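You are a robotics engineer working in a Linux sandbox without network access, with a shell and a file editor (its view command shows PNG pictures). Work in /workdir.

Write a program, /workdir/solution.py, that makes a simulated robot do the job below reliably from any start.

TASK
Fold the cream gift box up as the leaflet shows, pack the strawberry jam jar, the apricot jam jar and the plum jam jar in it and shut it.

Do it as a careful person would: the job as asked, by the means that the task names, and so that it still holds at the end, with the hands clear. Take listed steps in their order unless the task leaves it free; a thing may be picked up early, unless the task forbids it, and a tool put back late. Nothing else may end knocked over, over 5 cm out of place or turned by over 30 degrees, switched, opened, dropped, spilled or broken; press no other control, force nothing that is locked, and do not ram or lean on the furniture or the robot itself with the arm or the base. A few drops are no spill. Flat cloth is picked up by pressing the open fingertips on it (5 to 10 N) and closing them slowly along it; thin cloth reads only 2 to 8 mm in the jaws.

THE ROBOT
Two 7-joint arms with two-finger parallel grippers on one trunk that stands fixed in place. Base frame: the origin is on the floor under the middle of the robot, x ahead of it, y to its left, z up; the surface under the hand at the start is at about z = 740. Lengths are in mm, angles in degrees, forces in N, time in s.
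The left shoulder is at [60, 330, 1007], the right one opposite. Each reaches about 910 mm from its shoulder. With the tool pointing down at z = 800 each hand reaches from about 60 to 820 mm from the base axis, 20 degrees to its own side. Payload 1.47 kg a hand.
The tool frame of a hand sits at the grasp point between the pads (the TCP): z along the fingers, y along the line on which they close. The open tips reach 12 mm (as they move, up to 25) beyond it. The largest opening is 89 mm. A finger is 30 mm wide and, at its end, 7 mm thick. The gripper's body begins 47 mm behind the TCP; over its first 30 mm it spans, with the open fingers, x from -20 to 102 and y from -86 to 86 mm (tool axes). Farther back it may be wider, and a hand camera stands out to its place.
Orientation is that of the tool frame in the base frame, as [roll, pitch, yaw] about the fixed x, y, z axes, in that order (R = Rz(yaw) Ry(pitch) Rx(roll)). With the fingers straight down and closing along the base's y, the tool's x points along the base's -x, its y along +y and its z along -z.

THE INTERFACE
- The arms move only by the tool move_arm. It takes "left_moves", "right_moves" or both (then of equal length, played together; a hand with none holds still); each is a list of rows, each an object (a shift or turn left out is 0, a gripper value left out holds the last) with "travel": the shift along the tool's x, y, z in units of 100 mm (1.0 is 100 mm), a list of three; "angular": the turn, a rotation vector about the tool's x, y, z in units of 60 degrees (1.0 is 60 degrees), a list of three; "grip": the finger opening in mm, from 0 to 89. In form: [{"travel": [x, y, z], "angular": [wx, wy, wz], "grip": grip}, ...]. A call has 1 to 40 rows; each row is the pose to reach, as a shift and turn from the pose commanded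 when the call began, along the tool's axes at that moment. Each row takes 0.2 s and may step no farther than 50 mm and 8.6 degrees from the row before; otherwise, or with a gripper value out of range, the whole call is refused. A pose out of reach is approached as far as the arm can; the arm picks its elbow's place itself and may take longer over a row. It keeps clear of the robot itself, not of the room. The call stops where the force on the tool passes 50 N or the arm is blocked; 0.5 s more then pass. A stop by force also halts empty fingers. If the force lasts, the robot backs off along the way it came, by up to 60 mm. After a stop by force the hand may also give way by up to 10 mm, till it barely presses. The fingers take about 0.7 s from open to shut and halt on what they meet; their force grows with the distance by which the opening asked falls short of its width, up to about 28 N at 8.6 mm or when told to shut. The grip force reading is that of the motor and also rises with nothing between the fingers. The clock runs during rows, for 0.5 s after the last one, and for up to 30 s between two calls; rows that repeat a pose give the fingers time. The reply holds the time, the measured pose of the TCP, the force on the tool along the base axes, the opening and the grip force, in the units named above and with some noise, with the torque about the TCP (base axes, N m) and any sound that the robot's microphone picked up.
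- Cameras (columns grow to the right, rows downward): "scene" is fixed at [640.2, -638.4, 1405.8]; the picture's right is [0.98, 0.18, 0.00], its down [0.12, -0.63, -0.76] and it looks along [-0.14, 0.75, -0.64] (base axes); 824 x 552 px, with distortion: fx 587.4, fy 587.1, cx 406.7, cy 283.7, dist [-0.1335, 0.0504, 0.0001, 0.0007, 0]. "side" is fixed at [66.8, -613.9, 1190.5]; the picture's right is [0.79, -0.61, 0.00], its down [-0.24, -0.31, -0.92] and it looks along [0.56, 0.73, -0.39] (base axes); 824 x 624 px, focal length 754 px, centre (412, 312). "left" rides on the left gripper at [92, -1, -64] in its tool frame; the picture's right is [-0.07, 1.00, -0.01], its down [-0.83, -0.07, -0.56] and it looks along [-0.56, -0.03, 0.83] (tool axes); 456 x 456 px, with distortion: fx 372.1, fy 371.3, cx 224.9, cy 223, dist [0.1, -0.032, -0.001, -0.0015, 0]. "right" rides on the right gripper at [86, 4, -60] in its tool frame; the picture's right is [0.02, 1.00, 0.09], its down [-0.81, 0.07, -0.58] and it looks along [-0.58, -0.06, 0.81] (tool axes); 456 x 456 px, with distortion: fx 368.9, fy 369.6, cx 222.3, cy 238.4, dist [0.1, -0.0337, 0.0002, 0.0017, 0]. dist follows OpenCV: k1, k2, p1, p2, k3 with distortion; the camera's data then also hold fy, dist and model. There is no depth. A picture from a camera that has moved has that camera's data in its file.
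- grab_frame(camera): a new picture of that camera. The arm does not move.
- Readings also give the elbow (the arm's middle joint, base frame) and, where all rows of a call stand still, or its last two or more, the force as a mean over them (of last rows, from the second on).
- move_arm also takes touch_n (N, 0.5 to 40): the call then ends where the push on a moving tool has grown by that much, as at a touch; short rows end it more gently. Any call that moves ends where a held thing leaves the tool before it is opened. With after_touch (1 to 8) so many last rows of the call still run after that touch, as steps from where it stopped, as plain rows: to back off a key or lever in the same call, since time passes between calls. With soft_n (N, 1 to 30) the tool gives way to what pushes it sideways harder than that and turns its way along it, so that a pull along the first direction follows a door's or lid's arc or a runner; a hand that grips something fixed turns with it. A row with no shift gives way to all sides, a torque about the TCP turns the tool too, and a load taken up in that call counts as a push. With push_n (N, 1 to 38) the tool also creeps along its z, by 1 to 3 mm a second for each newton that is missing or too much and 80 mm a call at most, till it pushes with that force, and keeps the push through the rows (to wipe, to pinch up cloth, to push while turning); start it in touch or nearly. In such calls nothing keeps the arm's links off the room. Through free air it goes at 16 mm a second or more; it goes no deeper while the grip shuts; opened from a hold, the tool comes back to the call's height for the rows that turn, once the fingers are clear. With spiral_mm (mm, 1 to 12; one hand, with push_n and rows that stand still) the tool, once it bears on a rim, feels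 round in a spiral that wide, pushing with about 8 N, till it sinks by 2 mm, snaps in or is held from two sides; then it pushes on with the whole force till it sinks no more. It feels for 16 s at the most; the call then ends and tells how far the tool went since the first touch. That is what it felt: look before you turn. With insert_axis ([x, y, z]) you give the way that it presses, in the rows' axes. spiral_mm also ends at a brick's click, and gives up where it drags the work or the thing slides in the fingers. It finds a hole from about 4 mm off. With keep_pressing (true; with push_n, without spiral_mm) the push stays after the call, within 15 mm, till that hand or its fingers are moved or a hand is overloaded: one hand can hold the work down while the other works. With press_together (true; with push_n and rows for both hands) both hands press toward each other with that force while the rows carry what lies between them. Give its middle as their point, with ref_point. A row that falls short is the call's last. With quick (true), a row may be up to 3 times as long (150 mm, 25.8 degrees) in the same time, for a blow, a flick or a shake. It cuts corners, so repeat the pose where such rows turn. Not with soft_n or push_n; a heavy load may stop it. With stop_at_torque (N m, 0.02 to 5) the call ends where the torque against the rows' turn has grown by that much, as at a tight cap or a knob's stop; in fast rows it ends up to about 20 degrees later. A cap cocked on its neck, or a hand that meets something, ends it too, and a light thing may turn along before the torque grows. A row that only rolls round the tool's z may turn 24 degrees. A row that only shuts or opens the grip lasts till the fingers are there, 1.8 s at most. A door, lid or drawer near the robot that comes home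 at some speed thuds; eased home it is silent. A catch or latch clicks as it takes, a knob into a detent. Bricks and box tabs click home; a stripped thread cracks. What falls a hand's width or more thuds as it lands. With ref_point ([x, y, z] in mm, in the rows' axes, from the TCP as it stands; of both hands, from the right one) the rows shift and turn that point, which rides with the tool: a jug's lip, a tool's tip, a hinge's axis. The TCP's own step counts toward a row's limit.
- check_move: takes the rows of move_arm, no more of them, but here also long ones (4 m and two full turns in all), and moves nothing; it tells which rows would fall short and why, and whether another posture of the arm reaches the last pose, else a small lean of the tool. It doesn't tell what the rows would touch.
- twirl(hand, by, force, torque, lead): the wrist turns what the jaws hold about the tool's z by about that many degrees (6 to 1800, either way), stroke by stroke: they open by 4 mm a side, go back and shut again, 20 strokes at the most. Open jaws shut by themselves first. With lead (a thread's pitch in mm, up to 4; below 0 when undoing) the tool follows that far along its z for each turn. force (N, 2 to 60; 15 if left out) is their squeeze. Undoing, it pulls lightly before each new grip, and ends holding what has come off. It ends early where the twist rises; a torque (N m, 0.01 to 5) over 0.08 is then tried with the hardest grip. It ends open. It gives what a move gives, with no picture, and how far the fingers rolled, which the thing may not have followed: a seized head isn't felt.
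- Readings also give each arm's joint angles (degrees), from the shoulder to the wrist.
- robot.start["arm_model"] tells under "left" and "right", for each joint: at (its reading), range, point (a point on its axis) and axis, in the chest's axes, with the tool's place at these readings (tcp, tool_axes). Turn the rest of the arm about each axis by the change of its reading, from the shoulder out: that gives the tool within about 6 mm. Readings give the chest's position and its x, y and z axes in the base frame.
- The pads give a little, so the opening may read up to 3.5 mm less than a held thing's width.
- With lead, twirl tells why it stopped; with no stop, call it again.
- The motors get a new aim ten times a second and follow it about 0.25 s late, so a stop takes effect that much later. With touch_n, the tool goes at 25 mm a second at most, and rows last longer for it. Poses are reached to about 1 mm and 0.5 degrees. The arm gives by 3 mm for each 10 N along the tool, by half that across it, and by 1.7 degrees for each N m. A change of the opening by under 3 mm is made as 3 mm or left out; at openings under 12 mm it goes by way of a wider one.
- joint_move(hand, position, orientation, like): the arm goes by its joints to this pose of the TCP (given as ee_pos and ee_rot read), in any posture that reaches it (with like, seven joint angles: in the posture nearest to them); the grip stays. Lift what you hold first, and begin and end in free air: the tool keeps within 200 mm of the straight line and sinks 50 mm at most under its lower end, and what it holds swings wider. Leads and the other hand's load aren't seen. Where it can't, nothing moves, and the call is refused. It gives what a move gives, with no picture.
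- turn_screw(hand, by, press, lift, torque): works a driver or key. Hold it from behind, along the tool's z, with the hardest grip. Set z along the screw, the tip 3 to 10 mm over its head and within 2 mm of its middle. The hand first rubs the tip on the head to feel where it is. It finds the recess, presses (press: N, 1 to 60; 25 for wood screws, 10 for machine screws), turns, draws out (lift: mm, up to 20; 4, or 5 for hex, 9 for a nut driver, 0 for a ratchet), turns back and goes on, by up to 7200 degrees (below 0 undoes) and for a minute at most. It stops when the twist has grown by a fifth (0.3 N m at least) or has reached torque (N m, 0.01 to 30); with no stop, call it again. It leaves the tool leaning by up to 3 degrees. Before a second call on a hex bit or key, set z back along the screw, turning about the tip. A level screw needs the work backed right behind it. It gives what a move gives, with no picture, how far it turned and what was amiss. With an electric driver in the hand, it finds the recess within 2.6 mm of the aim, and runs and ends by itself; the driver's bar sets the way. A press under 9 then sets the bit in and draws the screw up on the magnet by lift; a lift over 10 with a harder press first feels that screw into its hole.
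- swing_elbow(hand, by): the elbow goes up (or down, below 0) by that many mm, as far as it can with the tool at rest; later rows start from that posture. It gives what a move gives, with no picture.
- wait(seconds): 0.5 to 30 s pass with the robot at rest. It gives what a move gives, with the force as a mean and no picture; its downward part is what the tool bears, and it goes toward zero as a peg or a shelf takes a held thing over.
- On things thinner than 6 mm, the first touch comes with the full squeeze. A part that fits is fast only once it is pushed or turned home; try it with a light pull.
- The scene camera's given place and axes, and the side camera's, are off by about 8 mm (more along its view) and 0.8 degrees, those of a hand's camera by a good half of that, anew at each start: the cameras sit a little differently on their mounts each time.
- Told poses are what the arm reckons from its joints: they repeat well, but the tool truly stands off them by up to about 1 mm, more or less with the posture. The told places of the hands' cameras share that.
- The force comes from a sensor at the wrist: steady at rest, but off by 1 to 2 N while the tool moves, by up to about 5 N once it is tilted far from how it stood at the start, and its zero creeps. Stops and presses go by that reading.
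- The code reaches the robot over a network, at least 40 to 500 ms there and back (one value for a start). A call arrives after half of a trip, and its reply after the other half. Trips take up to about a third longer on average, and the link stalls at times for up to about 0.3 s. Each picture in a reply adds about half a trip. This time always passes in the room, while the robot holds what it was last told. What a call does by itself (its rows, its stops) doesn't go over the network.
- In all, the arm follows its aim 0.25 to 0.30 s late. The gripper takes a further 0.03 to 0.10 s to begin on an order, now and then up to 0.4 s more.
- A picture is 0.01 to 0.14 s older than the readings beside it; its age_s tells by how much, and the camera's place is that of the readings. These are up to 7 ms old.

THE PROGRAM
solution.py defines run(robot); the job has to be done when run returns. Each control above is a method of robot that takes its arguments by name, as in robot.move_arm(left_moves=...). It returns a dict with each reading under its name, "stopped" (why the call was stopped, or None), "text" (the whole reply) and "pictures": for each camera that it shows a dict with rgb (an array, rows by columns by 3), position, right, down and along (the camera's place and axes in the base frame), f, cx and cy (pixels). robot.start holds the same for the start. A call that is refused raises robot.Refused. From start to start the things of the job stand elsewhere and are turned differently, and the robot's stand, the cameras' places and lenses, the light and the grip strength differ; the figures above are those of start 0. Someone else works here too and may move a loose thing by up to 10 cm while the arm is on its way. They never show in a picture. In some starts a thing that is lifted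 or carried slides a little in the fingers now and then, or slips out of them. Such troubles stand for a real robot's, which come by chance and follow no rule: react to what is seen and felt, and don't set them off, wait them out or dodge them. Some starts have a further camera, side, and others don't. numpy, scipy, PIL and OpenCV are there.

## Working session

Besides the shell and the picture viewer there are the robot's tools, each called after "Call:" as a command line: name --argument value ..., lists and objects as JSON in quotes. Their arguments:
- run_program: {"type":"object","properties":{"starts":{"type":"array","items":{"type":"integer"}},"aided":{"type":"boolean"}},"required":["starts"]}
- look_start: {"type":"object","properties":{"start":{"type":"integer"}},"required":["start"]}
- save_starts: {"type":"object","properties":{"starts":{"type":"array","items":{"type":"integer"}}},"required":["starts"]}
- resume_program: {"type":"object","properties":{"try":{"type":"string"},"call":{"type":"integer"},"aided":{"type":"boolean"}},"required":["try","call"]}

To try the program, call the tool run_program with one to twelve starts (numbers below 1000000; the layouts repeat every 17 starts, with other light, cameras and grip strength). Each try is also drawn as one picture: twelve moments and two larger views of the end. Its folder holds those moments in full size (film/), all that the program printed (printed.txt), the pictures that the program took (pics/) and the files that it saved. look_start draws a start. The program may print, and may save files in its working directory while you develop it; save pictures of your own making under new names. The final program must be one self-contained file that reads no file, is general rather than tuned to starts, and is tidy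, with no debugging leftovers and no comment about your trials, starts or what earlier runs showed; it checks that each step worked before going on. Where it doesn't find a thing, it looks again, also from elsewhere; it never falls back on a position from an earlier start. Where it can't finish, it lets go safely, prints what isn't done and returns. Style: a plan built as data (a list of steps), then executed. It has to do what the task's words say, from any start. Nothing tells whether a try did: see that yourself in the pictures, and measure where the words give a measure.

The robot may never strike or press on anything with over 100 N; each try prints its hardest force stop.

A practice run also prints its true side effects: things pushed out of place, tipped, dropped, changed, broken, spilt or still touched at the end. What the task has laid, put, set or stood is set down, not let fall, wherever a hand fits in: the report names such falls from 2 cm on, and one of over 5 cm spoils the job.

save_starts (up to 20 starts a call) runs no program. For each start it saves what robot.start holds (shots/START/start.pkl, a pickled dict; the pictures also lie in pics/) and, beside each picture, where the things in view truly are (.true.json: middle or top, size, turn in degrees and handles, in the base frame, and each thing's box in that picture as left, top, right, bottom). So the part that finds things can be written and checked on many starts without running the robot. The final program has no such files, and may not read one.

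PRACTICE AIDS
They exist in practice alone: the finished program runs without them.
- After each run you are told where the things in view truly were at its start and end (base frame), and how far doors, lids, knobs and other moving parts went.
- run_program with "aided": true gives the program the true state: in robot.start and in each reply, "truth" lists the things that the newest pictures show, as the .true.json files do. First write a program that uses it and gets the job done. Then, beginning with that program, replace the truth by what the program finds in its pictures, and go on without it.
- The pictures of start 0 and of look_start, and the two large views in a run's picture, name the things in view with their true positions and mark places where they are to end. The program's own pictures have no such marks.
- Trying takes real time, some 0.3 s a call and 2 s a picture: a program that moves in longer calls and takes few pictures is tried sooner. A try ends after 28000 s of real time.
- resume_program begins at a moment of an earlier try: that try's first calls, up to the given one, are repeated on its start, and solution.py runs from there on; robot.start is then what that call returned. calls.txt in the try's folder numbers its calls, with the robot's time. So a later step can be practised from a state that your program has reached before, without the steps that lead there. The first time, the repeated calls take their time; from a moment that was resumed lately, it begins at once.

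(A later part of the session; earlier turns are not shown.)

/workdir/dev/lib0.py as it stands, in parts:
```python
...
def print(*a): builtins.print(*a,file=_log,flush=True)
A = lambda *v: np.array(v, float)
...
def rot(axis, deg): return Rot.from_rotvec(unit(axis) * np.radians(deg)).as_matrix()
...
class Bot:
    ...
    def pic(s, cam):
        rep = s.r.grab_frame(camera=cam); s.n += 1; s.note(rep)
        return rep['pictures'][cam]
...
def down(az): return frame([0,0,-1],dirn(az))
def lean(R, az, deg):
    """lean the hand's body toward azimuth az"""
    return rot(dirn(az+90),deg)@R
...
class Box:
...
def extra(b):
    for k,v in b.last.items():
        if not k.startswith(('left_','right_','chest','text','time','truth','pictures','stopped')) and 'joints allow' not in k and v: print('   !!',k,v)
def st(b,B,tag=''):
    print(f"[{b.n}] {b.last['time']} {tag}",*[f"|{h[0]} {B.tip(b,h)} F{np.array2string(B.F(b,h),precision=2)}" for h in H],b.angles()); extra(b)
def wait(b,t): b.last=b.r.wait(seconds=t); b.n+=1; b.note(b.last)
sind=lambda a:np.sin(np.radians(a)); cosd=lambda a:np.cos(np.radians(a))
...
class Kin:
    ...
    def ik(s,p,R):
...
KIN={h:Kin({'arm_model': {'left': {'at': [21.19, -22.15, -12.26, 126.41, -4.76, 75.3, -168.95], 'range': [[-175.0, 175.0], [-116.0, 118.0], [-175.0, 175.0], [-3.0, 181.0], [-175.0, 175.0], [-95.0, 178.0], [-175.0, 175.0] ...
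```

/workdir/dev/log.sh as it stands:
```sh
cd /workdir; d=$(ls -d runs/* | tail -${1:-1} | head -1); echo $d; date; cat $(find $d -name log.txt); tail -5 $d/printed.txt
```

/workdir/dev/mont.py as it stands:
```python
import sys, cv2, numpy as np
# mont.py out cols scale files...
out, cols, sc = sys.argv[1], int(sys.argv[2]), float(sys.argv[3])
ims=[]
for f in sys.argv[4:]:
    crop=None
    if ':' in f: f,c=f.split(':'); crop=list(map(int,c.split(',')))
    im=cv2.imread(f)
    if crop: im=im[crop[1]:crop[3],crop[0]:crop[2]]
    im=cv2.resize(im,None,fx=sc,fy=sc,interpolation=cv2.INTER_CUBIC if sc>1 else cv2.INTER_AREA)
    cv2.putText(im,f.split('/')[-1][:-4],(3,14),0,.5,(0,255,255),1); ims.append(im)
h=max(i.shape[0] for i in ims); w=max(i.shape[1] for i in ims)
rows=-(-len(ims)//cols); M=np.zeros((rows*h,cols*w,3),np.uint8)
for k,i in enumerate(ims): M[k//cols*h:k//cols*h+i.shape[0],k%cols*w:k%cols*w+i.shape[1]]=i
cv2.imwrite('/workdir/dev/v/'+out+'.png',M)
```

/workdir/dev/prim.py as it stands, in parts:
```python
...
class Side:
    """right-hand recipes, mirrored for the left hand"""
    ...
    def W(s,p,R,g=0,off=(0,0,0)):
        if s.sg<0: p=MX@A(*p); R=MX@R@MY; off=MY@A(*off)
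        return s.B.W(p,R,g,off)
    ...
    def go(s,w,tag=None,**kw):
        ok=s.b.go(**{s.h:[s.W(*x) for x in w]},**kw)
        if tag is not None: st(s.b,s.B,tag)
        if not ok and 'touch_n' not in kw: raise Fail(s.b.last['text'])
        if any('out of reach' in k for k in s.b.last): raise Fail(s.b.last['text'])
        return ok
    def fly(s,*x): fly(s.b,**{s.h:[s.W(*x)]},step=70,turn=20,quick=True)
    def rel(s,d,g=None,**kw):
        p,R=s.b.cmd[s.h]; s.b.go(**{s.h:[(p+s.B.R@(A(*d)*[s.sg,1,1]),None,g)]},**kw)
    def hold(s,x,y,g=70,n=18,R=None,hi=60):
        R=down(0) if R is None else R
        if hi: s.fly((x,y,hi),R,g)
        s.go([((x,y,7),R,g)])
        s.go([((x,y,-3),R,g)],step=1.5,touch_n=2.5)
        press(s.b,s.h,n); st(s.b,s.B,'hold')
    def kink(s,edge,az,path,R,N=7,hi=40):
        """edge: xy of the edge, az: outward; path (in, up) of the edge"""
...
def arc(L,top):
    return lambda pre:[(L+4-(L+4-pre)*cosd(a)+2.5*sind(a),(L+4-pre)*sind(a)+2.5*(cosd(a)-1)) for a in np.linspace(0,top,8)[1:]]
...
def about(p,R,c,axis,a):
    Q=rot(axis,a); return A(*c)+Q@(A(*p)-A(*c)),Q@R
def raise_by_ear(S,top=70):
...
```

```bash
cd /workdir && cat dev/e2.py; for r in runs/0{08,09,10,11,12,13,14,15}*; do echo $r; grep -h "fw=\|=1[0-9][0-9]" $r/log.txt 2>/dev/null | cut -c1-200 | head -8; done
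```

```text
def prof(a,L,rho=38,pre=3):
    """leading corner (out, up) from hinge foot"""
    if a<=90:
        return L*cosd(a)+1.5*sind(a)-pre*np.interp(a,[0,20,50],[1,1,0]), min(.5+max(0,L*sind(a)-4)*np.interp(a,[0,30,60],[1,1,.9]), rho+1.5)
    return rho*cosd(a)+1.5*sind(a), 1.5+rho*sind(a)-1.5*cosd(a)
def run(robot):
    b = Bot(robot); B=Box((448.7,-71,740),-92.3)
    for name,Y,X,L,tops in (('right front ear',-78,140,50,(70,90,110,130,160)),):
        RR,g,off=down(180),0,(16,0,0)
        W=lambda x,z:B.W((x,Y,z),RR,g,off)
        b.go(right=[W(X+20,30),W(X+8,4),W(X+4,1.3)],hold=1); st(b,B)
        y0=141.5
        def F(a):
            o,u=prof(a,L); return W(y0-L+o,u+.5)
        b.go(right=[F(k) for k in range(0,45,5)],step=5); lo=40
        for top in tops:
            b.go(right=[F(k) for k in range(lo,top+1,10)],step=15,hold=3); st(b,B,top)
            if b.T[name]['now']<40: return
            if top==110: wait(b,8); st(b,B)
            lo=top//20*10-10
            b.go(right=[F(k) for k in range(top-10,lo-1,-10)],step=15,hold=2); st(b,B,f'rel {lo}')
            if top==130: wait(b,8); st(b,B)
    Y=0
    b.go(right=[B.W((180,-78,40),down(180),0),W(220,30),W(218,3)])
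    b.go(right=[W(218,-5)],step=1,touch_n=2); st(b,B)
    z0=B.tip(b,'right',off)[2]-.2
    b.go(right=[W(217,z0),W(205,z0)],step=1,touch_n=3); st(b,B)
    x0=B.tip(b,'right',off)[0]; print(B.tip(b,'right',off))
    P=[(4,0),(4.6,10),(7,21),(15,42),(25,53),(38,60),(52,62)]
    b.go(right=[W(x0-P[0][0],z0)],hold=1); st(b,B)
    b.go(right=[W(x0-o,u) for o,u in P[1:4]],step=8,hold=1); st(b,B)
    for o,u in P[4:]:
        b.go(right=[W(x0-o,u)],step=8,hold=1); st(b,B)
runs/008_start0
runs/009_start0
[9] 24.9 10 |l [-74.1  31.4   3. ] F[-2.06 -1.77 15.22] |r [  59.8 -127.2   11.5] F[ 0.09 -0.13 -0.03] fw=1 @449,-72,742/-92/0
[10] 26.7 20 |l [-74.1  31.4   3. ] F[-2.02 -1.76 15.23] |r [  59.9 -125.1   21.1] F[ 0.03 -0.12  0.21] fw=1 @449,-72,742/-92/0
[11] 28.6 30 |l [-74.   31.4   3. ] F[-2.   -1.73 15.21] |r [  59.8 -121.7   30.1] F[ 0.05 -0.18  0.07] fw=1 @449,-72,742/-92/0
[12] 30.6 45 |l [-74.   31.4   3. ] F[-1.98 -1.67 15.18] |r [  60.  -113.1   38. ] F[ 0.1  -0.15  0.13] fw=1 @449,-72,742/-92/0
[13] 32.7 60 |l [-74.   31.4   3. ] F[-1.95 -1.63 15.16] |r [  59.7 -101.5   41.2] F[ 0.12 -0.17  0.11] fw=1 @449,-72,742/-92/0
[14] 34.8 75 |l [-74.   31.4   3. ] F[-1.89 -1.62 15.15] |r [ 59.8 -87.5  41.9] F[ 0.17 -0.17  0.14] fw=1 @449,-72,742/-92/0
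[15] 36.8 90 |l [-74.   31.4   3. ] F[-1.91 -1.59 15.16] |r [ 59.3 -73.   42. ] F[ 0.27 -0.16  0.13] fw=1 @450,-72,742/-92/0
runs/010_start0
[2] 34.4  |l [-75.1  30.5   3.2] F[-2.03 -1.68 15.2 ] |r [  60.2 -125.1   -0.1] F[ 0.3  -0.09  0.1 ] fw=1 @450,-72,742/-92/0
[3] 36.8  |l [-75.   30.6   3.2] F[-1.74 -1.47 15.1 ] |r [  59.9 -120.2    0.3] F[ 0.11 -0.3   0.  ] fw=1 @450,-72,742/-92/0
[4] 38.4 0 |l [-74.9  30.6   3.2] F[-1.42 -1.   14.62] |r [  60.4 -120.4    0.1] F[-1.47 -6.78  2.62] fw=1 @450,-72,742/-92/0
[5] 40.3 10 |l [-74.8  30.8   3.2] F[-1.33 -0.99 14.59] |r [  59.9 -116.8    9.5] F[ 0.11 -0.28  0.09] fw=1 @451,-73,742/-91/0
runs/011_start0
runs/012_start0
[5] 30.0 5 |l [-74.6   1.4   3.4] F[-2.3  -2.08 17.89] |r [  69.  -125.8    6.3] F[ 0.55 -1.5  -0.24] fw=1 @450,-72,742/-92/0
[7] 39.6  |l [-74.6   1.4   3.4] F[-2.23 -1.89 17.8 ] |r [ 69.6 -75.1   7. ] F[ 0.22 -0.49 -0.1 ] fw=1 @450,-72,742/-92/0
[10] 45.8 5 |l [-74.4   1.6   3.4] F[-0.84 -0.67 16.7 ] |r [ 69.9 -66.8  11.7] F[ 0.15 -3.2  -1.18] fw=5 @451,-72,742/-92/0
runs/013_start0
runs/014_start0
runs/015_start0
[7] 50.9 110 |l [-74.7   1.2   3.4] F[-2.87 -2.25 18.14] |r [ 96.5 -78.   38.7] F[ 0.91 -0.46  0.09] rfe=105 @449,-71,742/-93/0
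[8] 59.6  |l [-74.7   1.2   3.4] F[-2.84 -2.24 18.11] |r [ 96.6 -77.9  38.7] F[ 0.98 -0.19  0.13] rfe=105 @449,-71,742/-93/0
[10] 65.8 130 |l [-74.6   1.3   3.4] F[-2.7  -2.26 18.03] |r [ 84.6 -77.8  32. ] F[ 0.86 -0.28  0.36] rfe=126 @449,-71,742/-93/0
[13] 81.2 160 |l [-74.5   1.3   3.3] F[-2.48 -2.19 17.88] |r [ 73.  -78.3  16.5] F[ 0.55 -0.03  0.79] rfe=158 @449,-72,742/-92/0
```

```bash
cd /workdir && python3 dev/mont.py m 3 0.6 $(for s in 1 2 7 8 9 10 12 14 15; do cp shots/$s/pics/*scene.png dev/v/s$s.png; echo dev/v/s$s.png; done)
```

```text
(no output)
```

View /workdir/dev/v/m.png

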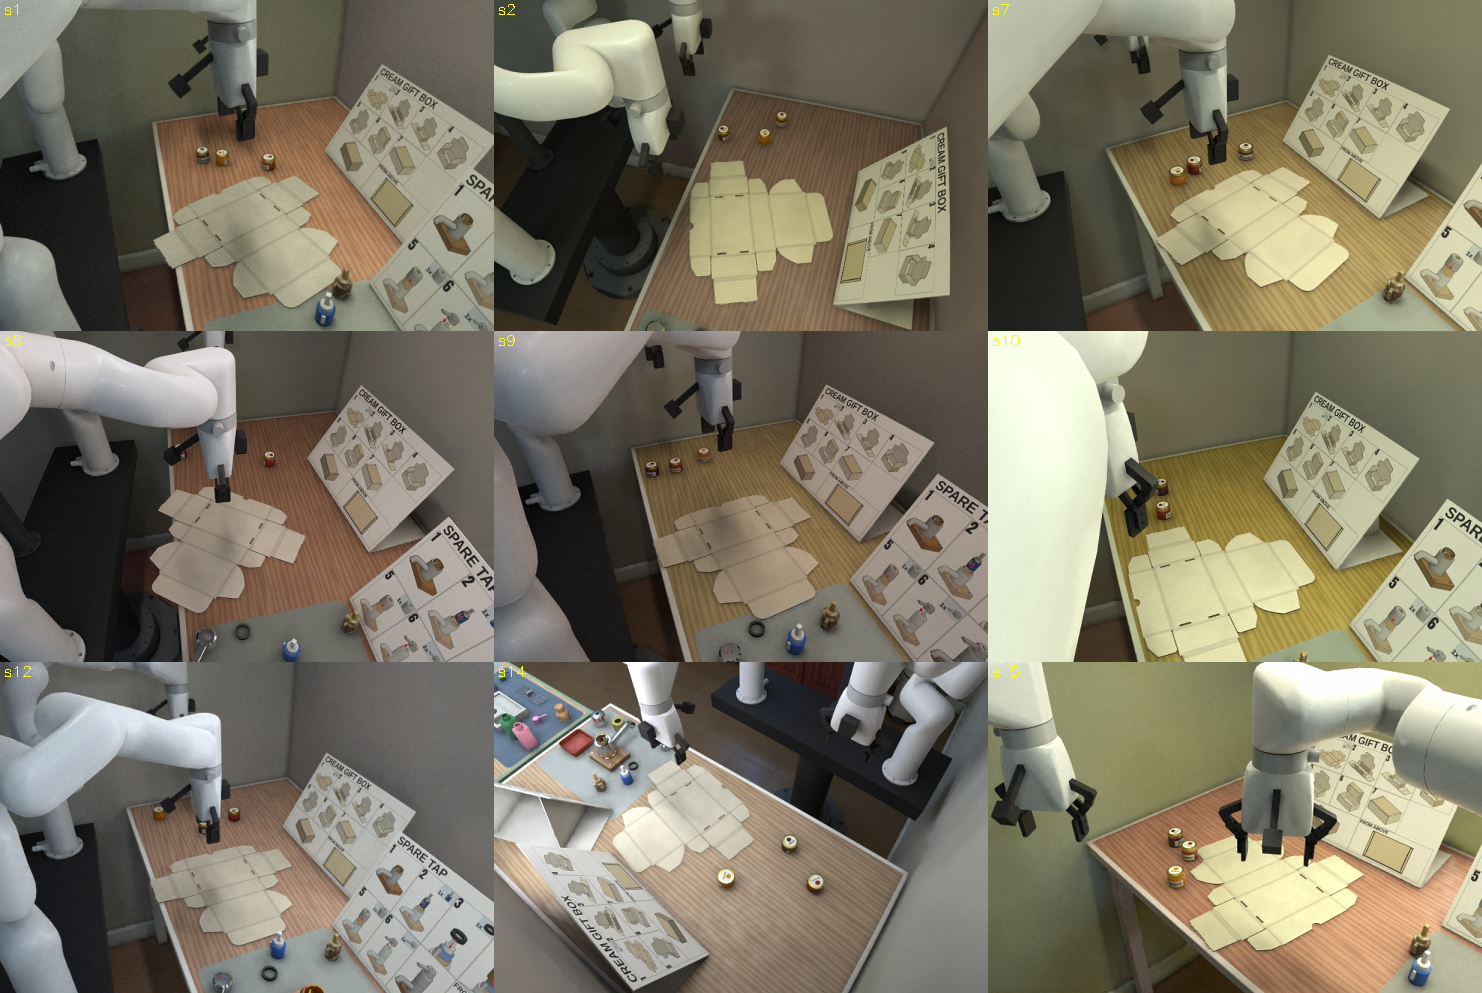

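```bash
cd /workdir && cat >> dev/prim.py <<'EOF'
FR=down(-90)
def unhold(S,up=20):
    p,R=S.b.cmd[S.h]
    for k in range(3):
        if S.b.go(**{S.h:[(p+A(0,0,up),R,None)]}): break
def prof(a,L,d):
    """leading fingertip corner (out, up) for a flap of length L at angle a"""
    if a<=90: return L*cosd(a)+1.5*sind(a), max(5,1.5+L*sind(a)-d)
    return (L-d)*cosd(a)+1.5*sind(a), 1.5+(L-d)*sind(a)-1.5*cosd(a)
def pull_lid(S,top=172,dwell=0):
    P=lambda a:((0,56.5+prof(a,218,25)[0],prof(a,218,25)[1]),FR,50,(16,0,0))
    S.fly((0,262,175),FR,50,(16,0,0))
    S.go([((0,262,85),FR,50,(16,0,0))]+[P(a) for a in range(30,91,10)],step=25,tag=90)
    S.go([P(a) for a in range(100,131,10)],step=25,tag=130)
    S.go([P(a) for a in (140,150,160,top)],step=25,hold=2,tag='top')
    if dwell: wait(S.b,dwell); st(S.b,S.B,'dwell')
    S.go([P(a) for a in range(160,69,-10)]+[((0,140,240),FR,50,(16,0,0))],hold=2,tag='rel')
def push_front(S,top=168,dwell=0,lo=10):
    P=lambda a:((-10,-56.5-prof(a,58,15)[0],prof(a,58,15)[1]),FR,60,(-16,0,0))
    S.fly((-10,-125,90),FR,60,(-16,0,0))
    S.go([((-10,-122,8),FR,60,(-16,0,0))])
    S.go([P(a) for a in range(20,91,10)],step=10,tag=90)
    S.go([P(a) for a in range(100,131,10)],step=10,tag=130)
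    S.go([P(a) for a in (140,150,160,top)],step=10,hold=2,tag='top')
    if dwell: wait(S.b,dwell); st(S.b,S.B,'dwell')
    S.go([P(a) for a in range(160,69,-10)]+[((-10,-85,75),FR,60,(-16,0,0))],hold=2,tag='rel')
EOF
cat > dev/e4.py <<'EOF'
def run(robot):
    b = Bot(robot); B=Box((449,-71.3,740),-92.3); R=Side(b,B,1); L=Side(b,B,-1)
    R.fly((150,-100,200),FR,0)
    L.fly((150,0,200),down(0),70)
    L.hold(15,0,70,n=22)
    R.kink((22,-114.3),-90,arc(58,50),FR,N=10)
    R.rel((60,0,40))
    R.fly((200,0,100),down(90),0)
    R.kink((140,80),0,arc(50,45),down(0))
    R.rel((0,0,20))
    raise_by_ear(R,80)
    unhold(L); L.hold(198,0,80,n=22,hi=20,R=lean(down(0),0,8))
    R.rel((20,0,130))
    pull_lid(R)
    R.fly((0,-60,240),FR,60)
    push_front(R)
EOF
cat > dev/mk.sh <<'EOF'
cd /workdir; cat dev/lib0.py dev/prim.py dev/$1.py > solution.py; python3 -m py_compile solution.py
EOF
chmod +x dev/mk.sh; dev/mk.sh e4; cd /tmp && python3 - <<'EOF'
exec(open('/workdir/solution.py').read())
B=Box((449,-71.3,740),-92.3)
for sg in (1,-1):
  S=Side(None,B,sg)
  for p,R in (((22,-130,0),FR),((0,278,85),FR),((0,-130,30),FR),((128,74,10),lean(FR,0,45)),((128,-74,10),lean(FR,0,45)),((205,0,5),lean(FR,0,40)),((57,27,10),lean(lean(FR,0,45),-90,15)),((70,0,20),FR),((228,0,0),down(0)),((228,0,0),down(180))):
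    print(S.h,p,*KIN[S.h].ik(*S.W(p,R)[:2]))
EOF
```

```text
(no output)
```

```bash
cat /tmp/log.txt
```

```text
right (22, -130, 0) [  43.2    3.9    0.   153.    -0.    23.1 -134.5] 0.0018489164018681424
right (0, 278, 85) [  20.4   62.4    0.    40.3   -0.    77.2 -157.3] 0.013525327709164758
right (0, -130, 30) [  45.5    0.7    0.   149.4   -0.    29.9 -132.1] 0.0003854478839035155
right (128, 74, 10) [ -2.7  25.7   0.  125.8  64.2  51.8 127.4] 0.02971381010783549
right (128, -74, 10) [ -1.6   7.4   0.  154.2  73.   47.7 115.3] 0.024926824194942014
right (205, 0, 5) [-11.7  15.9   0.  139.9  57.1  49.  122.4] 0.010271533175304562
right (57, 27, 10) [ 11.1  17.4   0.  140.5  95.3  40.4 100.1] 0.026938011113468687
right (70, 0, 20) [  26.1   11.5    0.   137.2   -0.    31.3 -151.6] 0.005196647006681878
right (228, 0, 0) [  4.7   7.8   0.  147.6  -0.   24.6  97. ] 0.0006803386815538602
right (228, 0, 0) [  4.7   7.8   0.  147.6  -0.   24.6 -83. ] 0.0006803386815538602
left (22, -130, 0) [  55.2   18.1    0.   131.9    0.    30.  -127.1] 0.006647439982802834
left (0, 278, 85) [  31.7   66.     0.    35.4    0.    76.9 -150.5] 59.61097374118692
left (0, -130, 30) [  56.8   16.5    0.   127.6    0.    35.9 -125.5] 0.0011068502428956118
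left (128, 74, 10) [ 16.   30.5   0.  118.2  72.   46.3 134.3] 0.00039230998689019264
left (128, -74, 10) [ 23.3  13.2   0.  145.8  88.5  41.4 120.4] 0.001391759639500647
left (205, 0, 5) [ 10.5  18.9   0.  135.8  68.9  43.  128.5] 0.0005165190712680933
left (57, 27, 10) [ 30.7  25.1   0.  128.  104.1  33.5 106.2] 0.0019286009612927914
left (70, 0, 20) [  40.2   23.7    0.   118.5    0.    37.8 -142.1] 0.0005870438875675516
left (228, 0, 0) [ 23.5  15.2   0.  136.5   0.   28.3 111.3] 0.010505213115946826
left (228, 0, 0) [ 23.5  15.2   0.  136.5   0.   28.3 -68.7] 0.010505213115946826
```

Call:
run_program --starts '[0]' --aided true

```text
start 0: the program ran to its end; ended at 76 s after 36 calls; force stops 0; side effects: jam box left inner is still touched; picture: runs/017_start0/film.png
truly, at the start (base frame, mm): cream gift box middle [449.0, -71.0, 742.0], turned -92.0 degrees; strawberry jam jar middle [682.0, 112.0, 760.0], turned -90.0 degrees; cream gift box inside top [453.0, -71.0, 743.0], turned -92.0 degrees; apricot jam jar middle [536.0, 233.0, 760.0], turned -123.0 degrees; plum jam jar middle [613.0, 230.0, 760.0], turned 74.0 degrees; cream gift box right outer wall middle [444.0, -194.0, 742.0], turned to -0.0 degrees (shut 90.0, open 0.0); cream gift box right wall top middle [443.0, -226.0, 742.0], turned to 0.0 degrees (shut 90.0, open 0.0); cream gift box right front ear middle [360.0, -183.0, 742.0], turned to -0.0 degrees (shut 90.0, open 0.0); cream gift box right back ear middle [528.0, -189.0, 742.0], turned to 0.0 degrees (shut 90.0, open 0.0); cream gift box front wall middle [364.0, -68.0, 742.0], turned to 0.0 degrees (shut 90.0, open 0.0); cream gift box back wall middle [534.0, -75.0, 742.0], turned to -0.0 degrees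 (shut 90.0, open 0.0); cream gift box right inner wall middle [441.0, -258.0, 742.0], turned to 0.0 degrees (shut 90.0, open 0.0); cream gift box right lid wing middle [615.0, -181.0, 742.0], turned to 0.0 degrees (shut 90.0, open 0.0); cream gift box lid middle [618.0, -78.0, 742.0], turned to -0.0 degrees (shut 90.0, open 0.0); cream gift box left outer wall middle [454.0, 51.0, 742.0], turned to -0.0 degrees (shut 90.0, open 0.0); cream gift box left front ear middle [369.0, 47.0, 742.0], turned to -0.0 degrees (shut 90.0, open 0.0)
truly, at the end (base frame, mm): cream gift box middle [452.0, -72.0, 742.0], turned -92.0 degrees; strawberry jam jar middle [682.0, 112.0, 760.0], turned -90.0 degrees; cream gift box inside top [456.0, -72.0, 743.0], turned -92.0 degrees; apricot jam jar middle [536.0, 233.0, 760.0], turned -123.0 degrees; plum jam jar middle [613.0, 230.0, 760.0], turned 74.0 degrees; cream gift box left inner wall middle [458.0, 115.0, 742.0], turned to 0.0 degrees (shut 90.0, open 0.0); cream gift box left wall top middle [457.0, 83.0, 742.0], turned to -0.0 degrees (shut 90.0, open 0.0); cream gift box left outer wall middle [456.0, 51.0, 742.0], turned to -0.0 degrees (shut 90.0, open 0.0); cream gift box tuck flap middle [673.0, -79.0, 843.0], turned to -0.0 degrees (shut 90.0, open 0.0); cream gift box left back ear middle [535.0, 40.0, 756.0], turned to 0.0 degrees (shut 90.0, open 0.0); cream gift box left front ear middle [371.0, 45.0, 742.0], turned to 0.9 degrees (shut 90.0, open 0.0); cream gift box lid middle [605.0, -77.0, 801.0], turned to -1.2 degrees (shut 90.0, open 0.0); cream gift box left lid wing middle [609.0, 27.0, 802.0], turned to 0.0 degrees (shut 90.0, open 0.0); cream gift box right lid wing middle [602.0, -180.0, 802.0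], turned to 0.0 degrees (shut 90.0, open 0.0); cream gift box back wall middle [533.0, -74.0, 757.0], turned to 32.3 degrees (shut 90.0, open 0.0); cream gift box front wall middle [367.0, -69.0, 742.0], turned to 0.6 degrees (shut 90.0, open 0.0)
truly, parts that move: cream gift box right outer wall turns from 90 (shut) to 0 (open) degrees: -0 at the start, -0 to 0.1 on the way, 0.1 at the end; cream gift box right wall top turns from 90 (shut) to 0 (open) degrees: 0 at the start, 0 to 0 on the way, -0 at the end; cream gift box right front ear turns from 90 (shut) to 0 (open) degrees: -0 at the start, -0 to -0 on the way, 0 at the end; cream gift box right back ear turns from 90 (shut) to 0 (open) degrees: 0 at the start, 0 to 60.5 on the way, 31.1 at the end; cream gift box front wall turns from 90 (shut) to 0 (open) degrees: 0 at the start, 0 to 0.6 on the way, 0.6 at the end; cream gift box back wall turns from 90 (shut) to 0 (open) degrees: -0 at the start, -0 to 76.4 on the way, 32.3 at the end; cream gift box right inner wall turns from 90 (shut) to 0 (open) degrees: 0 at the start, 0 to 0 on the way, -0 at the end; cream gift box right lid wing turns from 90 (shut) to 0 (open) degrees: 0 at the start, 0 to 0 on the way, 0 at the end
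```

```bash
/workdir/dev/log.sh | cut -c1-220
```

```text
runs/017_start0
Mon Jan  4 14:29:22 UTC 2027
  STOP stopped in row 5 (left hand): the force on the tool changed by as much
[6] 13.9 hold |l [-15.6   1.2   3. ] F[-4.16 -3.51 21.91] |r [ 149.7 -100.   201.1] F[ 0.03 -0.07  0.18]  @449,-71,742/-92/0
[10] 20.7 pre |l [-15.4   1.5   2.9] F[-3.78 -2.95 21.4 ] |r [  22.6 -128.6   -2.5] F[ 0.36 -6.59  2.5 ]  @450,-72,742/-92/0
[11] 21.9 pre |l [-15.4   1.5   2.9] F[-3.58 -2.95 21.3 ] |r [  22.6 -128.7   -2.5] F[-0.97 -8.35  3.1 ]  @450,-72,742/-92/0
[12] 25.8 kinked |l [-14.7   2.7   2.2] F[-2.74 -1.51 20.6 ] |r [  21.9 -102.1   40.6] F[ 0.11 -0.2   0.2 ]  @452,-72,742/-92/0
[13] 27.5 free |l [-14.7   2.7   2.3] F[-2.75 -1.41 20.4 ] |r [  22.3 -142.9   43.8] F[0.1 0.1 0. ]  @452,-72,742/-92/0
  STOP stopped in row 6 (right hand): the force on the tool changed by as muc
[19] 39.8 pre |l [-14.7   2.8   2.3] F[-3.33 -1.84 22.  ] |r [157.2  80.2   0.2] F[ 6.75 -1.13  3.4 ]  @452,-72,742/-92/0
[20] 42.3 kinked |l [-14.8   2.9   2.2] F[-3.33 -1.74 21.8 ] |r [142.   81.1  37.8] F[ 9.15 -3.44  7.1 ] rbe=45 @453,-72,742/-91/0
[21] 43.8 free |l [-14.8   3.    2.2] F[-3.52 -1.94 22.1 ] |r [168.6  80.7  35.1] F[ 0.2  -0.09  0.  ] rbe=19 @453,-72,742/-91/0
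[24] 49.6 ear up |l [-14.8   3.    2.2] F[-3.23 -1.83 21.9 ] |r [83.9 78.4 30.3] F[ 0.9  -0.06 -0.6 ] rbe=58 @453,-72,742/-91/0
[25] 52.1 pinch |l [-14.8   3.    2.2] F[-3.22 -1.78 21.82] |r [100.7  78.2  20.8] F[-1.14  0.87  0.89] rbe=60 @453,-72,742/-91/0
3.1 24.9
[26] 53.9 raise |l [-14.4   2.7   2.2] F[-2.95 -1.32 21.7 ] |r [101.8  70.2  25.1] F[-1.66  1.53 -2.7 ] bw=19 rbe=60 @452,-72,742/-92/0
[27] 57.4 raise |l [-13.2   0.9   3.2] F[-4.44 -6.68 23.7 ] |r [102.8  43.6  25.2] F[ 2.72  4.51 -9.1 ] bw=76 fw=1 low=1 l=-8 rbe=60 @451,-73,743/-93/1
[28] 60.4 let go |l [-14.2   2.7   2.1] F[-3.05 -1.22 21.8 ] |r [123.   62.9  74.1] F[0.3  0.11 0.1 ] bw=33 fw=1 lfe=1 low=1 rbe=31 @452,-72,742/-92/0
  STOP stopped in row 1 (left hand): the held thing left the tool; the comman
  STOP stopped in row 3 (left hand): the force on the tool changed by as much
[34] 69.9 hold |l [-197.3   -0.1    4.3] F[-1.9  -3.23 21.58] |r [122.8  62.3  74.1] F[ 0.19 -0.07  0.07] bw=32 lfe=1 rbe=31 @452,-72,742/-92/0
   ?? route right [  20.4   69.7    0.    12.8   -0.    97.2 -157.3] 11.847241808545025
FAILED time: 76.1
left_ee_pos: [456.6, 127.6, 758.1]
left_ee_rot: [179.7, 7.5, 87.7]
left_force: [-3.0, 2.3, 21.3]
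left_still pressing with: 22
left_ft_torque: [0.38, 0.26, -0.05]
left_grip_width: 84.5
left_grasp_force: 11.7
left_joint angles: [-4.3, 19.1, 28.0, 136.9, -4.6, 23.3, 114.1]
left_elbow: [200.9, 315.9, 1269.1]
right_ee_pos: [717.9, -89.4, 937.9]
right_ee_rot: [178.7, -0.4, 171.4]
right_force: [-0.1, -0.1, -0.3]
right_ft_torque: [0.03, -0.03, 0.0]
right_grip_width: 50.4
right_grasp_force: 0.1
right_joint angles: [15.4, 66.0, 23.7, 20.6, -20.3, 94.7, -147.7]
right_elbow: [331.3, -233.0, 1081.9]
right hand out of reach, approached as far as the arm can: row 9 (row 9: the arm is stretched; short by 11.0 mm and 6.0 degrees)
right joints allow a turn about the tool's z of: [330.0, -30.0]
chest position: [-0.2, -0.1, 1007.0]
chest axes: [[1.0, 0.0, 0.0004], [0.0, 1.0, 0.0], [-0.0004, 0.0, 1.0]]
```

```bash
cd /workdir && cat > dev/e5.py <<'EOF'
def run(robot):
    b = Bot(robot); B=Box((449,-71.3,740),-92.3); R=Side(b,B,1); L=Side(b,B,-1)
    st(b,B); b.pic('right'); b.pic('side')
    for y,z in ((-124.3,-2),(-124.3,0),(-124.3,2),(-124.1,4),(-123.8,7),(-123,11),(-122,15)):
        R.go([((22,y,z),FR,0)],hold=2,tag=z)
    b.pic('side')
EOF
dev/mk.sh e5
```

```text
(no output)
```

Call:
resume_program --try "runs/017_start0" --call 11 --aided true

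```text
start 0: the program ran to its end; ended at 34 s after 10 calls; force stops 0; side effects: jam box is still touched; picture: runs/018_start0/film.png
truly, at the start (base frame, mm): cream gift box middle [449.0, -71.0, 742.0], turned -92.0 degrees; strawberry jam jar middle [682.0, 112.0, 760.0], turned -90.0 degrees; cream gift box inside top [453.0, -71.0, 743.0], turned -92.0 degrees; apricot jam jar middle [536.0, 233.0, 760.0], turned -123.0 degrees; plum jam jar middle [613.0, 230.0, 760.0], turned 74.0 degrees; cream gift box right outer wall middle [444.0, -194.0, 742.0], turned to -0.0 degrees (shut 90.0, open 0.0); cream gift box right wall top middle [443.0, -226.0, 742.0], turned to 0.0 degrees (shut 90.0, open 0.0); cream gift box right front ear middle [360.0, -183.0, 742.0], turned to -0.0 degrees (shut 90.0, open 0.0); cream gift box right back ear middle [528.0, -189.0, 742.0], turned to 0.0 degrees (shut 90.0, open 0.0); cream gift box front wall middle [364.0, -68.0, 742.0], turned to 0.0 degrees (shut 90.0, open 0.0); cream gift box back wall middle [534.0, -75.0, 742.0], turned to -0.0 degrees (shut 90.0, open 0.0); cream gift box right inner wall middle [441.0, -258.0, 742.0], turned to 0.0 degrees (shut 90.0, open 0.0); cream gift box right lid wing middle [615.0, -181.0, 742.0], turned to 0.0 degrees (shut 90.0, open 0.0); cream gift box lid middle [618.0, -78.0, 742.0], turned to -0.0 degrees (shut 90.0, open 0.0); cream gift box left outer wall middle [454.0, 51.0, 742.0], turned to -0.0 degrees (shut 90.0, open 0.0); cream gift box left front ear middle [369.0, 47.0, 742.0], turned to -0.0 degrees (shut 90.0, open 0.0)
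truly, at the end (base frame, mm): cream gift box middle [455.0, -72.0, 742.0], turned -92.0 degrees; strawberry jam jar middle [682.0, 112.0, 760.0], turned -90.0 degrees; cream gift box inside top [459.0, -72.0, 743.0], turned -92.0 degrees; apricot jam jar middle [536.0, 233.0, 760.0], turned -123.0 degrees; plum jam jar middle [613.0, 230.0, 760.0], turned 74.0 degrees; cream gift box front wall middle [370.0, -70.0, 742.0], turned to 0.0 degrees (shut 90.0, open 0.0); cream gift box back wall middle [541.0, -74.0, 742.0], turned to 0.0 degrees (shut 90.0, open 0.0); cream gift box left outer wall middle [458.0, 51.0, 742.0], turned to 0.0 degrees (shut 90.0, open 0.0); cream gift box right front ear middle [368.0, -184.0, 742.0], turned to 0.0 degrees (shut 90.0, open 0.0); cream gift box left front ear middle [374.0, 45.0, 742.0], turned to 0.0 degrees (shut 90.0, open 0.0); cream gift box left back ear middle [542.0, 41.0, 742.0], turned to 0.0 degrees (shut 90.0, open 0.0); cream gift box right outer wall middle [452.0, -194.0, 742.0], turned to 0.1 degrees (shut 90.0, open 0.0); cream gift box left wall top middle [459.0, 83.0, 742.0], turned to -0.0 degrees (shut 90.0, open 0.0); cream gift box right back ear middle [536.0, -189.0, 742.0], turned to 0.0 degrees (shut 90.0, open 0.0); cream gift box right wall top middle [451.0, -227.0, 742.0], turned to -0.0 degrees (shut 90.0, open 0.0); cream gift box left inner wall middle [460.0, 115.0, 742.0], turned to -0.0 degrees (shut 90.0, open 0.0)
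truly, parts that move: cream gift box right outer wall turns from 90 (shut) to 0 (open) degrees: -0 at the start, -0 to 0.1 on the way, 0.1 at the end; cream gift box right wall top turns from 90 (shut) to 0 (open) degrees: 0 at the start, 0 to 0 on the way, -0 at the end; cream gift box right front ear turns from 90 (shut) to 0 (open) degrees: -0 at the start, -0 to -0 on the way, 0 at the end; cream gift box right back ear turns from 90 (shut) to 0 (open) degrees: 0 at the start, 0 to 0 on the way, 0 at the end; cream gift box front wall turns from 90 (shut) to 0 (open) degrees: 0 at the start, 0 to 7.3 on the way, 0 at the end; cream gift box back wall turns from 90 (shut) to 0 (open) degrees: -0 at the start, -0 to -0 on the way, 0 at the end; cream gift box right inner wall turns from 90 (shut) to 0 (open) degrees: 0 at the start, 0 to 0 on the way, 0 at the end; cream gift box right lid wing turns from 90 (shut) to 0 (open) degrees: 0 at the start, 0 to 0 on the way, 0 at the end
```

```bash
cd /workdir; dev/log.sh | cut -c1-220; ls runs/018*/pics; python3 dev/mont.py m 2 1.3 $(ls runs/018*/pics/*right.png | tail -1) $(ls runs/018*/pics/*side.png | tail -2 | head -1):200,150,656,606
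```

```text
runs/018_start0
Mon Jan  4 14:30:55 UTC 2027
[0] 21.9  |l [-15.4   1.5   2.8] F[-3.58 -2.95 21.3 ] |r [  22.7 -128.8   -2.6] F[-0.97 -8.35  3.1 ]  @450,-72,742/-92/0
   !! arm_model {'left': {'at': [21.19, -22.15, -12.26, 126.41, -4.76, 75.3, -168.95], 'range': [[-175.0, 175.0], [-116.0, 118.0], [-175.0, 175.0], [-3.0, 181.0], [-175.0, 175.0], [-95.0, 178.0], [-175.0, 175.0]], 'point
[3] 24.3 -2 |l [-15.3   1.4   2.8] F[-3.59 -2.86 21.17] |r [  22.6 -128.7   -2.7] F[ -0.61 -16.44   4.33]  @450,-72,742/-92/0
[4] 25.8 0 |l [-15.3   1.4   2.8] F[-3.55 -2.88 21.24] |r [  22.6 -128.7   -2.6] F[ -2.03 -15.14  -0.43]  @450,-72,742/-92/0
[5] 27.3 2 |l [-15.3   1.5   2.8] F[-3.53 -2.89 21.28] |r [  22.6 -128.8   -2.6] F[ -2.98 -14.06  -3.83]  @450,-72,742/-92/0
[6] 28.8 4 |l [-15.3   1.5   2.8] F[-3.54 -2.91 21.3 ] |r [  23.  -128.4   -1.3] F[ -3.35 -12.91  -2.65]  @450,-72,742/-92/0
[7] 30.8 7 |l [-15.    4.2   2.3] F[-2.68  0.57 20.12] |r [  23.6 -122.8    4.6] F[ 1.63 -5.75  0.03] fw=4 @455,-72,742/-92/0
[8] 32.3 11 |l [-15.    4.2   2.3] F[-2.98  0.39 21.24] |r [  23.7 -122.4    8.4] F[ 1.56 -6.61 -1.25] fw=7 @455,-72,742/-92/0
[9] 33.9 15 |l [-15.    4.2   2.3] F[-2.93  0.37 21.23] |r [  21.5 -117.9   15.1] F[ 0.13 -1.    0.12]  @455,-72,742/-92/0
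017_right.json
017_right.png
018_side.json
018_side.png
028_side.json
028_side.png
```

View /workdir/dev/v/m.png

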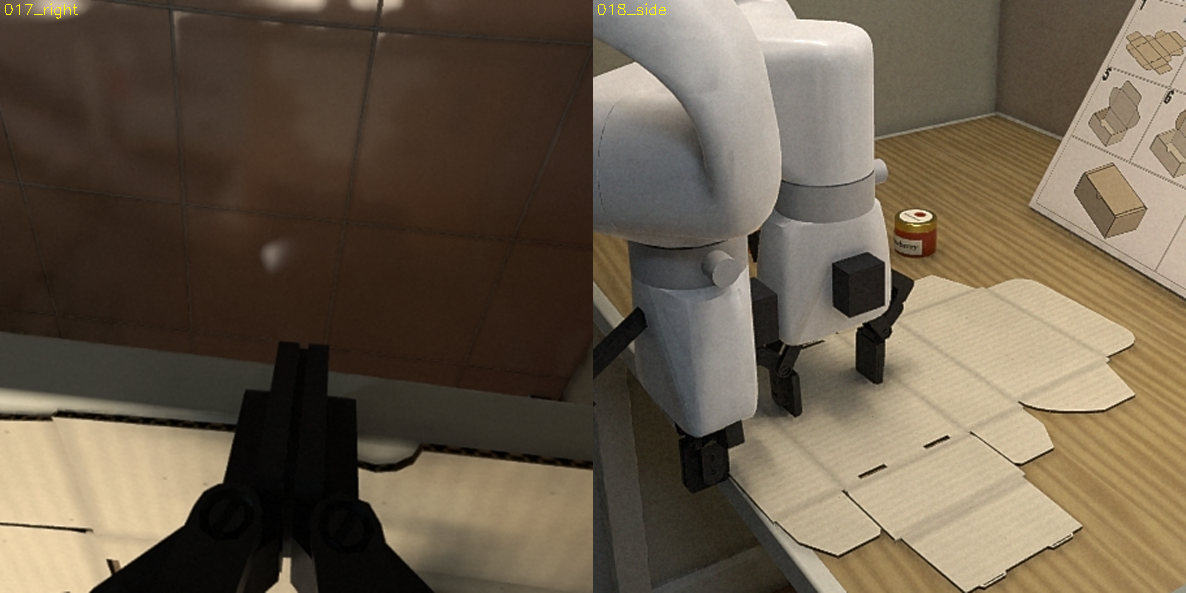

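```bash
cd /workdir && sed -i "s/'pictures','stopped'))/'pictures','stopped','arm_model'))/" dev/lib0.py && cat > dev/e5.py <<'EOF'
def run(robot):
    b = Bot(robot); B=Box((449,-71.3,740),-92.3); S=R=Side(b,B,1); L=Side(b,B,-1); b.grip['right']=0
    def E(e,a,g=0,back=0):
        R=rot([0,1,0],90-e)@lean(down(90),90,30); p=A(90,78,1.5)+A(cosd(e),0,sind(e))*22-R[:,2]*back
        return (*about(p,R,(0,58.5,1.5),[1,0,0],a),g)
    S.go([E(60,a) for a in range(25,61,5)],hold=1,tag=60)
    for k in range(3): wait(b,20); st(b,B); print(b.last['right_ft_torque'])
    S.go([E(50,45),E(45,40),E(45,40,40)],hold=3,tag='open')
    wait(b,10); st(b,B)
    S.go([E(45,40,0)],hold=4,tag='shut')
    S.go([E(45,60),E(20,60),E(0,60)],hold=2,tag='flat')
    S.go([E(20,50),E(25,40),E(25,40,40)],hold=3,tag='open')
    S.go([E(25,40,0)],hold=4,tag='shut')
    S.go([E(25,65),E(0,65),E(-25,65)],hold=2,tag='rev')
    S.go([E(0,60),E(10,45),E(10,45,30)],hold=3,tag='open')
EOF
dev/mk.sh e5
```

```text
(no output)
```

Call:
resume_program --try "runs/017_start0" --call 26 --aided true

```text
start 0: the program ran to its end; ended at 150 s after 12 calls; force stops 0; side effects: jam box is still touched; picture: runs/019_start0/film.png
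truly, at the start (base frame, mm): cream gift box middle [449.0, -71.0, 742.0], turned -92.0 degrees; strawberry jam jar middle [682.0, 112.0, 760.0], turned -90.0 degrees; cream gift box inside top [453.0, -71.0, 743.0], turned -92.0 degrees; apricot jam jar middle [536.0, 233.0, 760.0], turned -123.0 degrees; plum jam jar middle [613.0, 230.0, 760.0], turned 74.0 degrees; cream gift box right outer wall middle [444.0, -194.0, 742.0], turned to -0.0 degrees (shut 90.0, open 0.0); cream gift box right wall top middle [443.0, -226.0, 742.0], turned to 0.0 degrees (shut 90.0, open 0.0); cream gift box right front ear middle [360.0, -183.0, 742.0], turned to -0.0 degrees (shut 90.0, open 0.0); cream gift box right back ear middle [528.0, -189.0, 742.0], turned to 0.0 degrees (shut 90.0, open 0.0); cream gift box front wall middle [364.0, -68.0, 742.0], turned to 0.0 degrees (shut 90.0, open 0.0); cream gift box back wall middle [534.0, -75.0, 742.0], turned to -0.0 degrees (shut 90.0, open 0.0); cream gift box right inner wall middle [441.0, -258.0, 742.0], turned to 0.0 degrees (shut 90.0, open 0.0); cream gift box right lid wing middle [615.0, -181.0, 742.0], turned to 0.0 degrees (shut 90.0, open 0.0); cream gift box lid middle [618.0, -78.0, 742.0], turned to -0.0 degrees (shut 90.0, open 0.0); cream gift box left outer wall middle [454.0, 51.0, 742.0], turned to -0.0 degrees (shut 90.0, open 0.0); cream gift box left front ear middle [369.0, 47.0, 742.0], turned to -0.0 degrees (shut 90.0, open 0.0)
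truly, at the end (base frame, mm): cream gift box middle [448.0, -69.0, 742.0], turned -96.0 degrees; strawberry jam jar middle [682.0, 112.0, 760.0], turned -90.0 degrees; cream gift box inside top [452.0, -70.0, 743.0], turned -96.0 degrees; apricot jam jar middle [536.0, 233.0, 760.0], turned -123.0 degrees; plum jam jar middle [613.0, 230.0, 760.0], turned 74.0 degrees; cream gift box right back ear middle [515.0, -191.0, 757.0], turned to 2.8 degrees (shut 90.0, open 0.0); cream gift box right lid wing middle [590.0, -187.0, 801.0], turned to 0.0 degrees (shut 90.0, open 0.0); cream gift box back wall middle [529.0, -77.0, 757.0], turned to 31.5 degrees (shut 90.0, open 0.0); cream gift box front wall middle [363.0, -61.0, 742.0], turned to 0.7 degrees (shut 90.0, open 0.0); cream gift box right outer wall middle [436.0, -191.0, 742.0], turned to -0.0 degrees (shut 90.0, open 0.0); cream gift box right wall top middle [432.0, -223.0, 742.0], turned to 0.9 degrees (shut 90.0, open 0.0); cream gift box right inner wall middle [429.0, -255.0, 743.0], turned to 1.0 degrees (shut 90.0, open 0.0); cream gift box left outer wall middle [460.0, 53.0, 742.0], turned to 0.8 degrees (shut 90.0, open 0.0); cream gift box left back ear middle [538.0, 37.0, 756.0], turned to 1.2 degrees (shut 90.0, open 0.0); cream gift box left front ear middle [375.0, 53.0, 742.0], turned to 1.1 degrees (shut 90.0, open 0.0); cream gift box left wall top middle [463.0, 85.0, 742.0], turned to 0.1 degrees (shut 90.0, open 0.0)
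truly, parts that move: cream gift box right outer wall turns from 90 (shut) to 0 (open) degrees: -0 at the start, -3.7 to 0.1 on the way, -0 at the end; cream gift box right wall top turns from 90 (shut) to 0 (open) degrees: 0 at the start, 0 to 1.8 on the way, 0.9 at the end; cream gift box right front ear turns from 90 (shut) to 0 (open) degrees: -0 at the start, -0 to -0 on the way, 0 at the end; cream gift box right back ear turns from 90 (shut) to 0 (open) degrees: 0 at the start, -20.2 to 61.3 on the way, 2.8 at the end; cream gift box front wall turns from 90 (shut) to 0 (open) degrees: 0 at the start, 0 to 0.7 on the way, 0.7 at the end; cream gift box back wall turns from 90 (shut) to 0 (open) degrees: -0 at the start, -0 to 66.8 on the way, 31.5 at the end; cream gift box right inner wall turns from 90 (shut) to 0 (open) degrees: 0 at the start, 0 to 1.4 on the way, 1 at the end; cream gift box right lid wing turns from 90 (shut) to 0 (open) degrees: 0 at the start, 0 to 0 on the way, 0 at the end
```

```bash
cd /workdir; dev/log.sh | cut -c1-220
```

```text
runs/019_start0
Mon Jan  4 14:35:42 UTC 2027
[1] 56.6 60 |l [-14.4   2.9   2.4] F[-2.86 -1.12 21.6 ] |r [101.5  52.8  25.9] F[ 1.93  1.68 -7.5 ] bw=59 rbe=61 @453,-72,742/-92/0
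[2] 77.4  |l [-14.2   2.9   2.4] F[-2.67 -1.21 21.49] |r [101.6  53.   26. ] F[ 2.05  1.72 -7.6 ] bw=59 rbe=61 @453,-73,742/-92/0
[-0.01, 0.2, -0.2]
[3] 98.2  |l [-14.1   2.8   2.4] F[-2.41 -1.23 21.36] |r [101.6  53.   26.1] F[ 2.19  1.67 -7.52] bw=59 rbe=61 @453,-73,742/-92/0
[0.03, 0.2, -0.18]
[4] 119.0  |l [-14.1   2.8   2.4] F[-2.23 -1.24 21.23] |r [101.6  53.   26.1] F[ 2.33  1.58 -7.42] bw=59 rbe=61 @452,-73,742/-92/0
[0.01, 0.2, -0.2]
[5] 121.8 open |l [-14.7   3.    2.3] F[-2.64 -1.11 21.03] |r [105.2  63.8  26.8] F[ 0.33 -0.1   0.18] bw=29 rbe=32 @453,-72,742/-91/0
[6] 132.6  |l [-14.6   3.    2.3] F[-2.6  -1.03 21.  ] |r [105.3  63.8  26.8] F[ 0.36 -0.05  0.08] bw=29 rbe=32 @453,-72,742/-91/0
[7] 134.9 shut |l [-14.7   3.7   2.3] F[-2.56 -0.61 21.  ] |r [107.   64.4  25.3] F[2.89 1.04 0.25] bw=36 rbe=47 @454,-72,742/-91/0
[8] 138.1 flat |l [-14.8   3.6   3.4] F[-3.94 -1.48 22.82] |r [115.3  70.3  17.4] F[ 4.2   3.99 -0.39] bw=60 low=1 rbe=3 riw=1 row=-4 rwt=2 @454,-72,743/-90/1
[9] 141.2 open |l [-14.8   3.4   2.1] F[-2.78 -0.33 20.73] |r [109.5  68.   23. ] F[0.21 0.67 2.32] bw=28 low=1 rbe=24 riw=1 rwt=1 @454,-72,742/-90/0
[10] 143.4 shut |l [-14.9   3.6   2.1] F[-2.96 -0.34 20.86] |r [112.4  67.4  19.7] F[3.39 1.3  0.11] bw=40 low=1 rbe=28 riw=1 rwt=1 @454,-71,742/-90/0
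[11] 147.1 rev |l [-14.1   3.3   4.4] F[-3.99 -2.27 23.11] |r [114.7  77.3  15.9] F[ 7.02 -5.35  7.97] bw=67 fw=1 low=2 rbe=-20 riw=1 row=-1 rwt=1 @453,-72,745/-91/2
[12] 150.3 open |l [-15.7   1.3   0.5] F[-5.55 -3.52 20.68] |r [109.9  70.2  20. ] F[-0.01  1.61  3.28] bw=32 fw=1 lbe=1 low=1 rbe=3 riw=1 rwt=1 @448,-69,742/-96/0
```

```bash
cd /workdir && cat >> dev/prim.py <<'EOF'
def reloc(b,B):
    t=b.T['cream gift box']; ys=[t['yaw']]
    for k,o in (('front wall',180),('back wall',0),('right outer wall',90),('left outer wall',-90),('lid',0)):
        if k in b.T and b.T[k]['n']==t['n']:
            a=b.T[k]['axis']; y=np.degrees(np.arctan2(a[1],a[0]))+o; ys.append(t['yaw']+(y-t['yaw']+180)%360-180)
    B.o[:2]=t['centre'][:2]; B.R=rot([0,0,1],np.mean(ys)); print('   reloc',B.o,np.array(ys))
def raise_by_ear(S,y,top=70,e=55):
    R=rot([0,1,0],90-e)@lean(down(90*y),90*y,30)
    d=A(cosd(e),0,sind(e)); n=A(sind(e),0,-cosd(e))
    p=A(90,78*y,1.5)+d*24
    g=44; off=lambda g:(0,y*g/2,0)
    S.fly((150,78*y,45),R,g,off(g))
    S.go([((143,78*y,12),R,g,off(g)),((130,78*y,13),R,g,off(g)),(p+n*2,R,g,off(g))]+[(p+n*2,R,gg,off(gg)) for gg in (34,24,14,6)]+[(p,R,0)],step=12,hold=3,tag='pinch')
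    Q=lambda a:about(p,R,(0,56.5*y,1.5),[y,0,0],a)
    S.go([Q(a) for a in range(5,top+1,5)],hold=1,tag='raise')
    p1,R1=Q(top/2)
    S.go([Q(a) for a in np.linspace(top,top/2,5)[1:]]+[(p1,R1,30)]*3+[(p1-R1[:,2]*50,R1,30)],tag='let go')
def pull_lid(S,top=172):
    P=lambda a:((0,56.5+prof(a,218,25)[0],prof(a,218,25)[1]),lean(FR,-90,np.interp(a,[30,70],[15,0])),50,(16,0,0))
    S.fly((0,255,165),lean(FR,-90,20),50,(16,0,0))
    S.go([((0,268,85),lean(FR,-90,15),50,(16,0,0))]+[P(a) for a in range(30,91,10)],step=25,tag=90)
    S.go([P(a) for a in range(100,121,10)],step=25,tag=120)
    S.go([P(a) for a in (130,140,150,160,top)],step=25,hold=2,tag='top')
    S.go([P(a) for a in range(160,69,-10)]+[((0,140,240),FR,50,(16,0,0))],hold=2,tag='rel')
EOF
cat > dev/e4.py <<'EOF'
def run(robot):
    b = Bot(robot); B=Box((449,-71.3,740),-92.3); R=Side(b,B,1); L=Side(b,B,-1)
    R.fly((200,0,200),down(90),0)
    L.fly((150,0,200),down(0),70)
    L.hold(50,0,60,n=20)
    for y in (-1,1):
        reloc(b,B); R.kink((140,78*y),0,arc(50,45),down(0))
        R.rel((0,0,20))
        reloc(b,B); raise_by_ear(R,y,50 if y<0 else 65)
    unhold(L); L.hold(198,0,76,n=22,hi=20,R=lean(down(0),0,8))
    R.rel((20,0,130)); reloc(b,B)
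    pull_lid(R)
    R.fly((0,-60,240),FR,60); reloc(b,B)
    push_front(R)
EOF
dev/mk.sh e4
```

```text
(no output)
```

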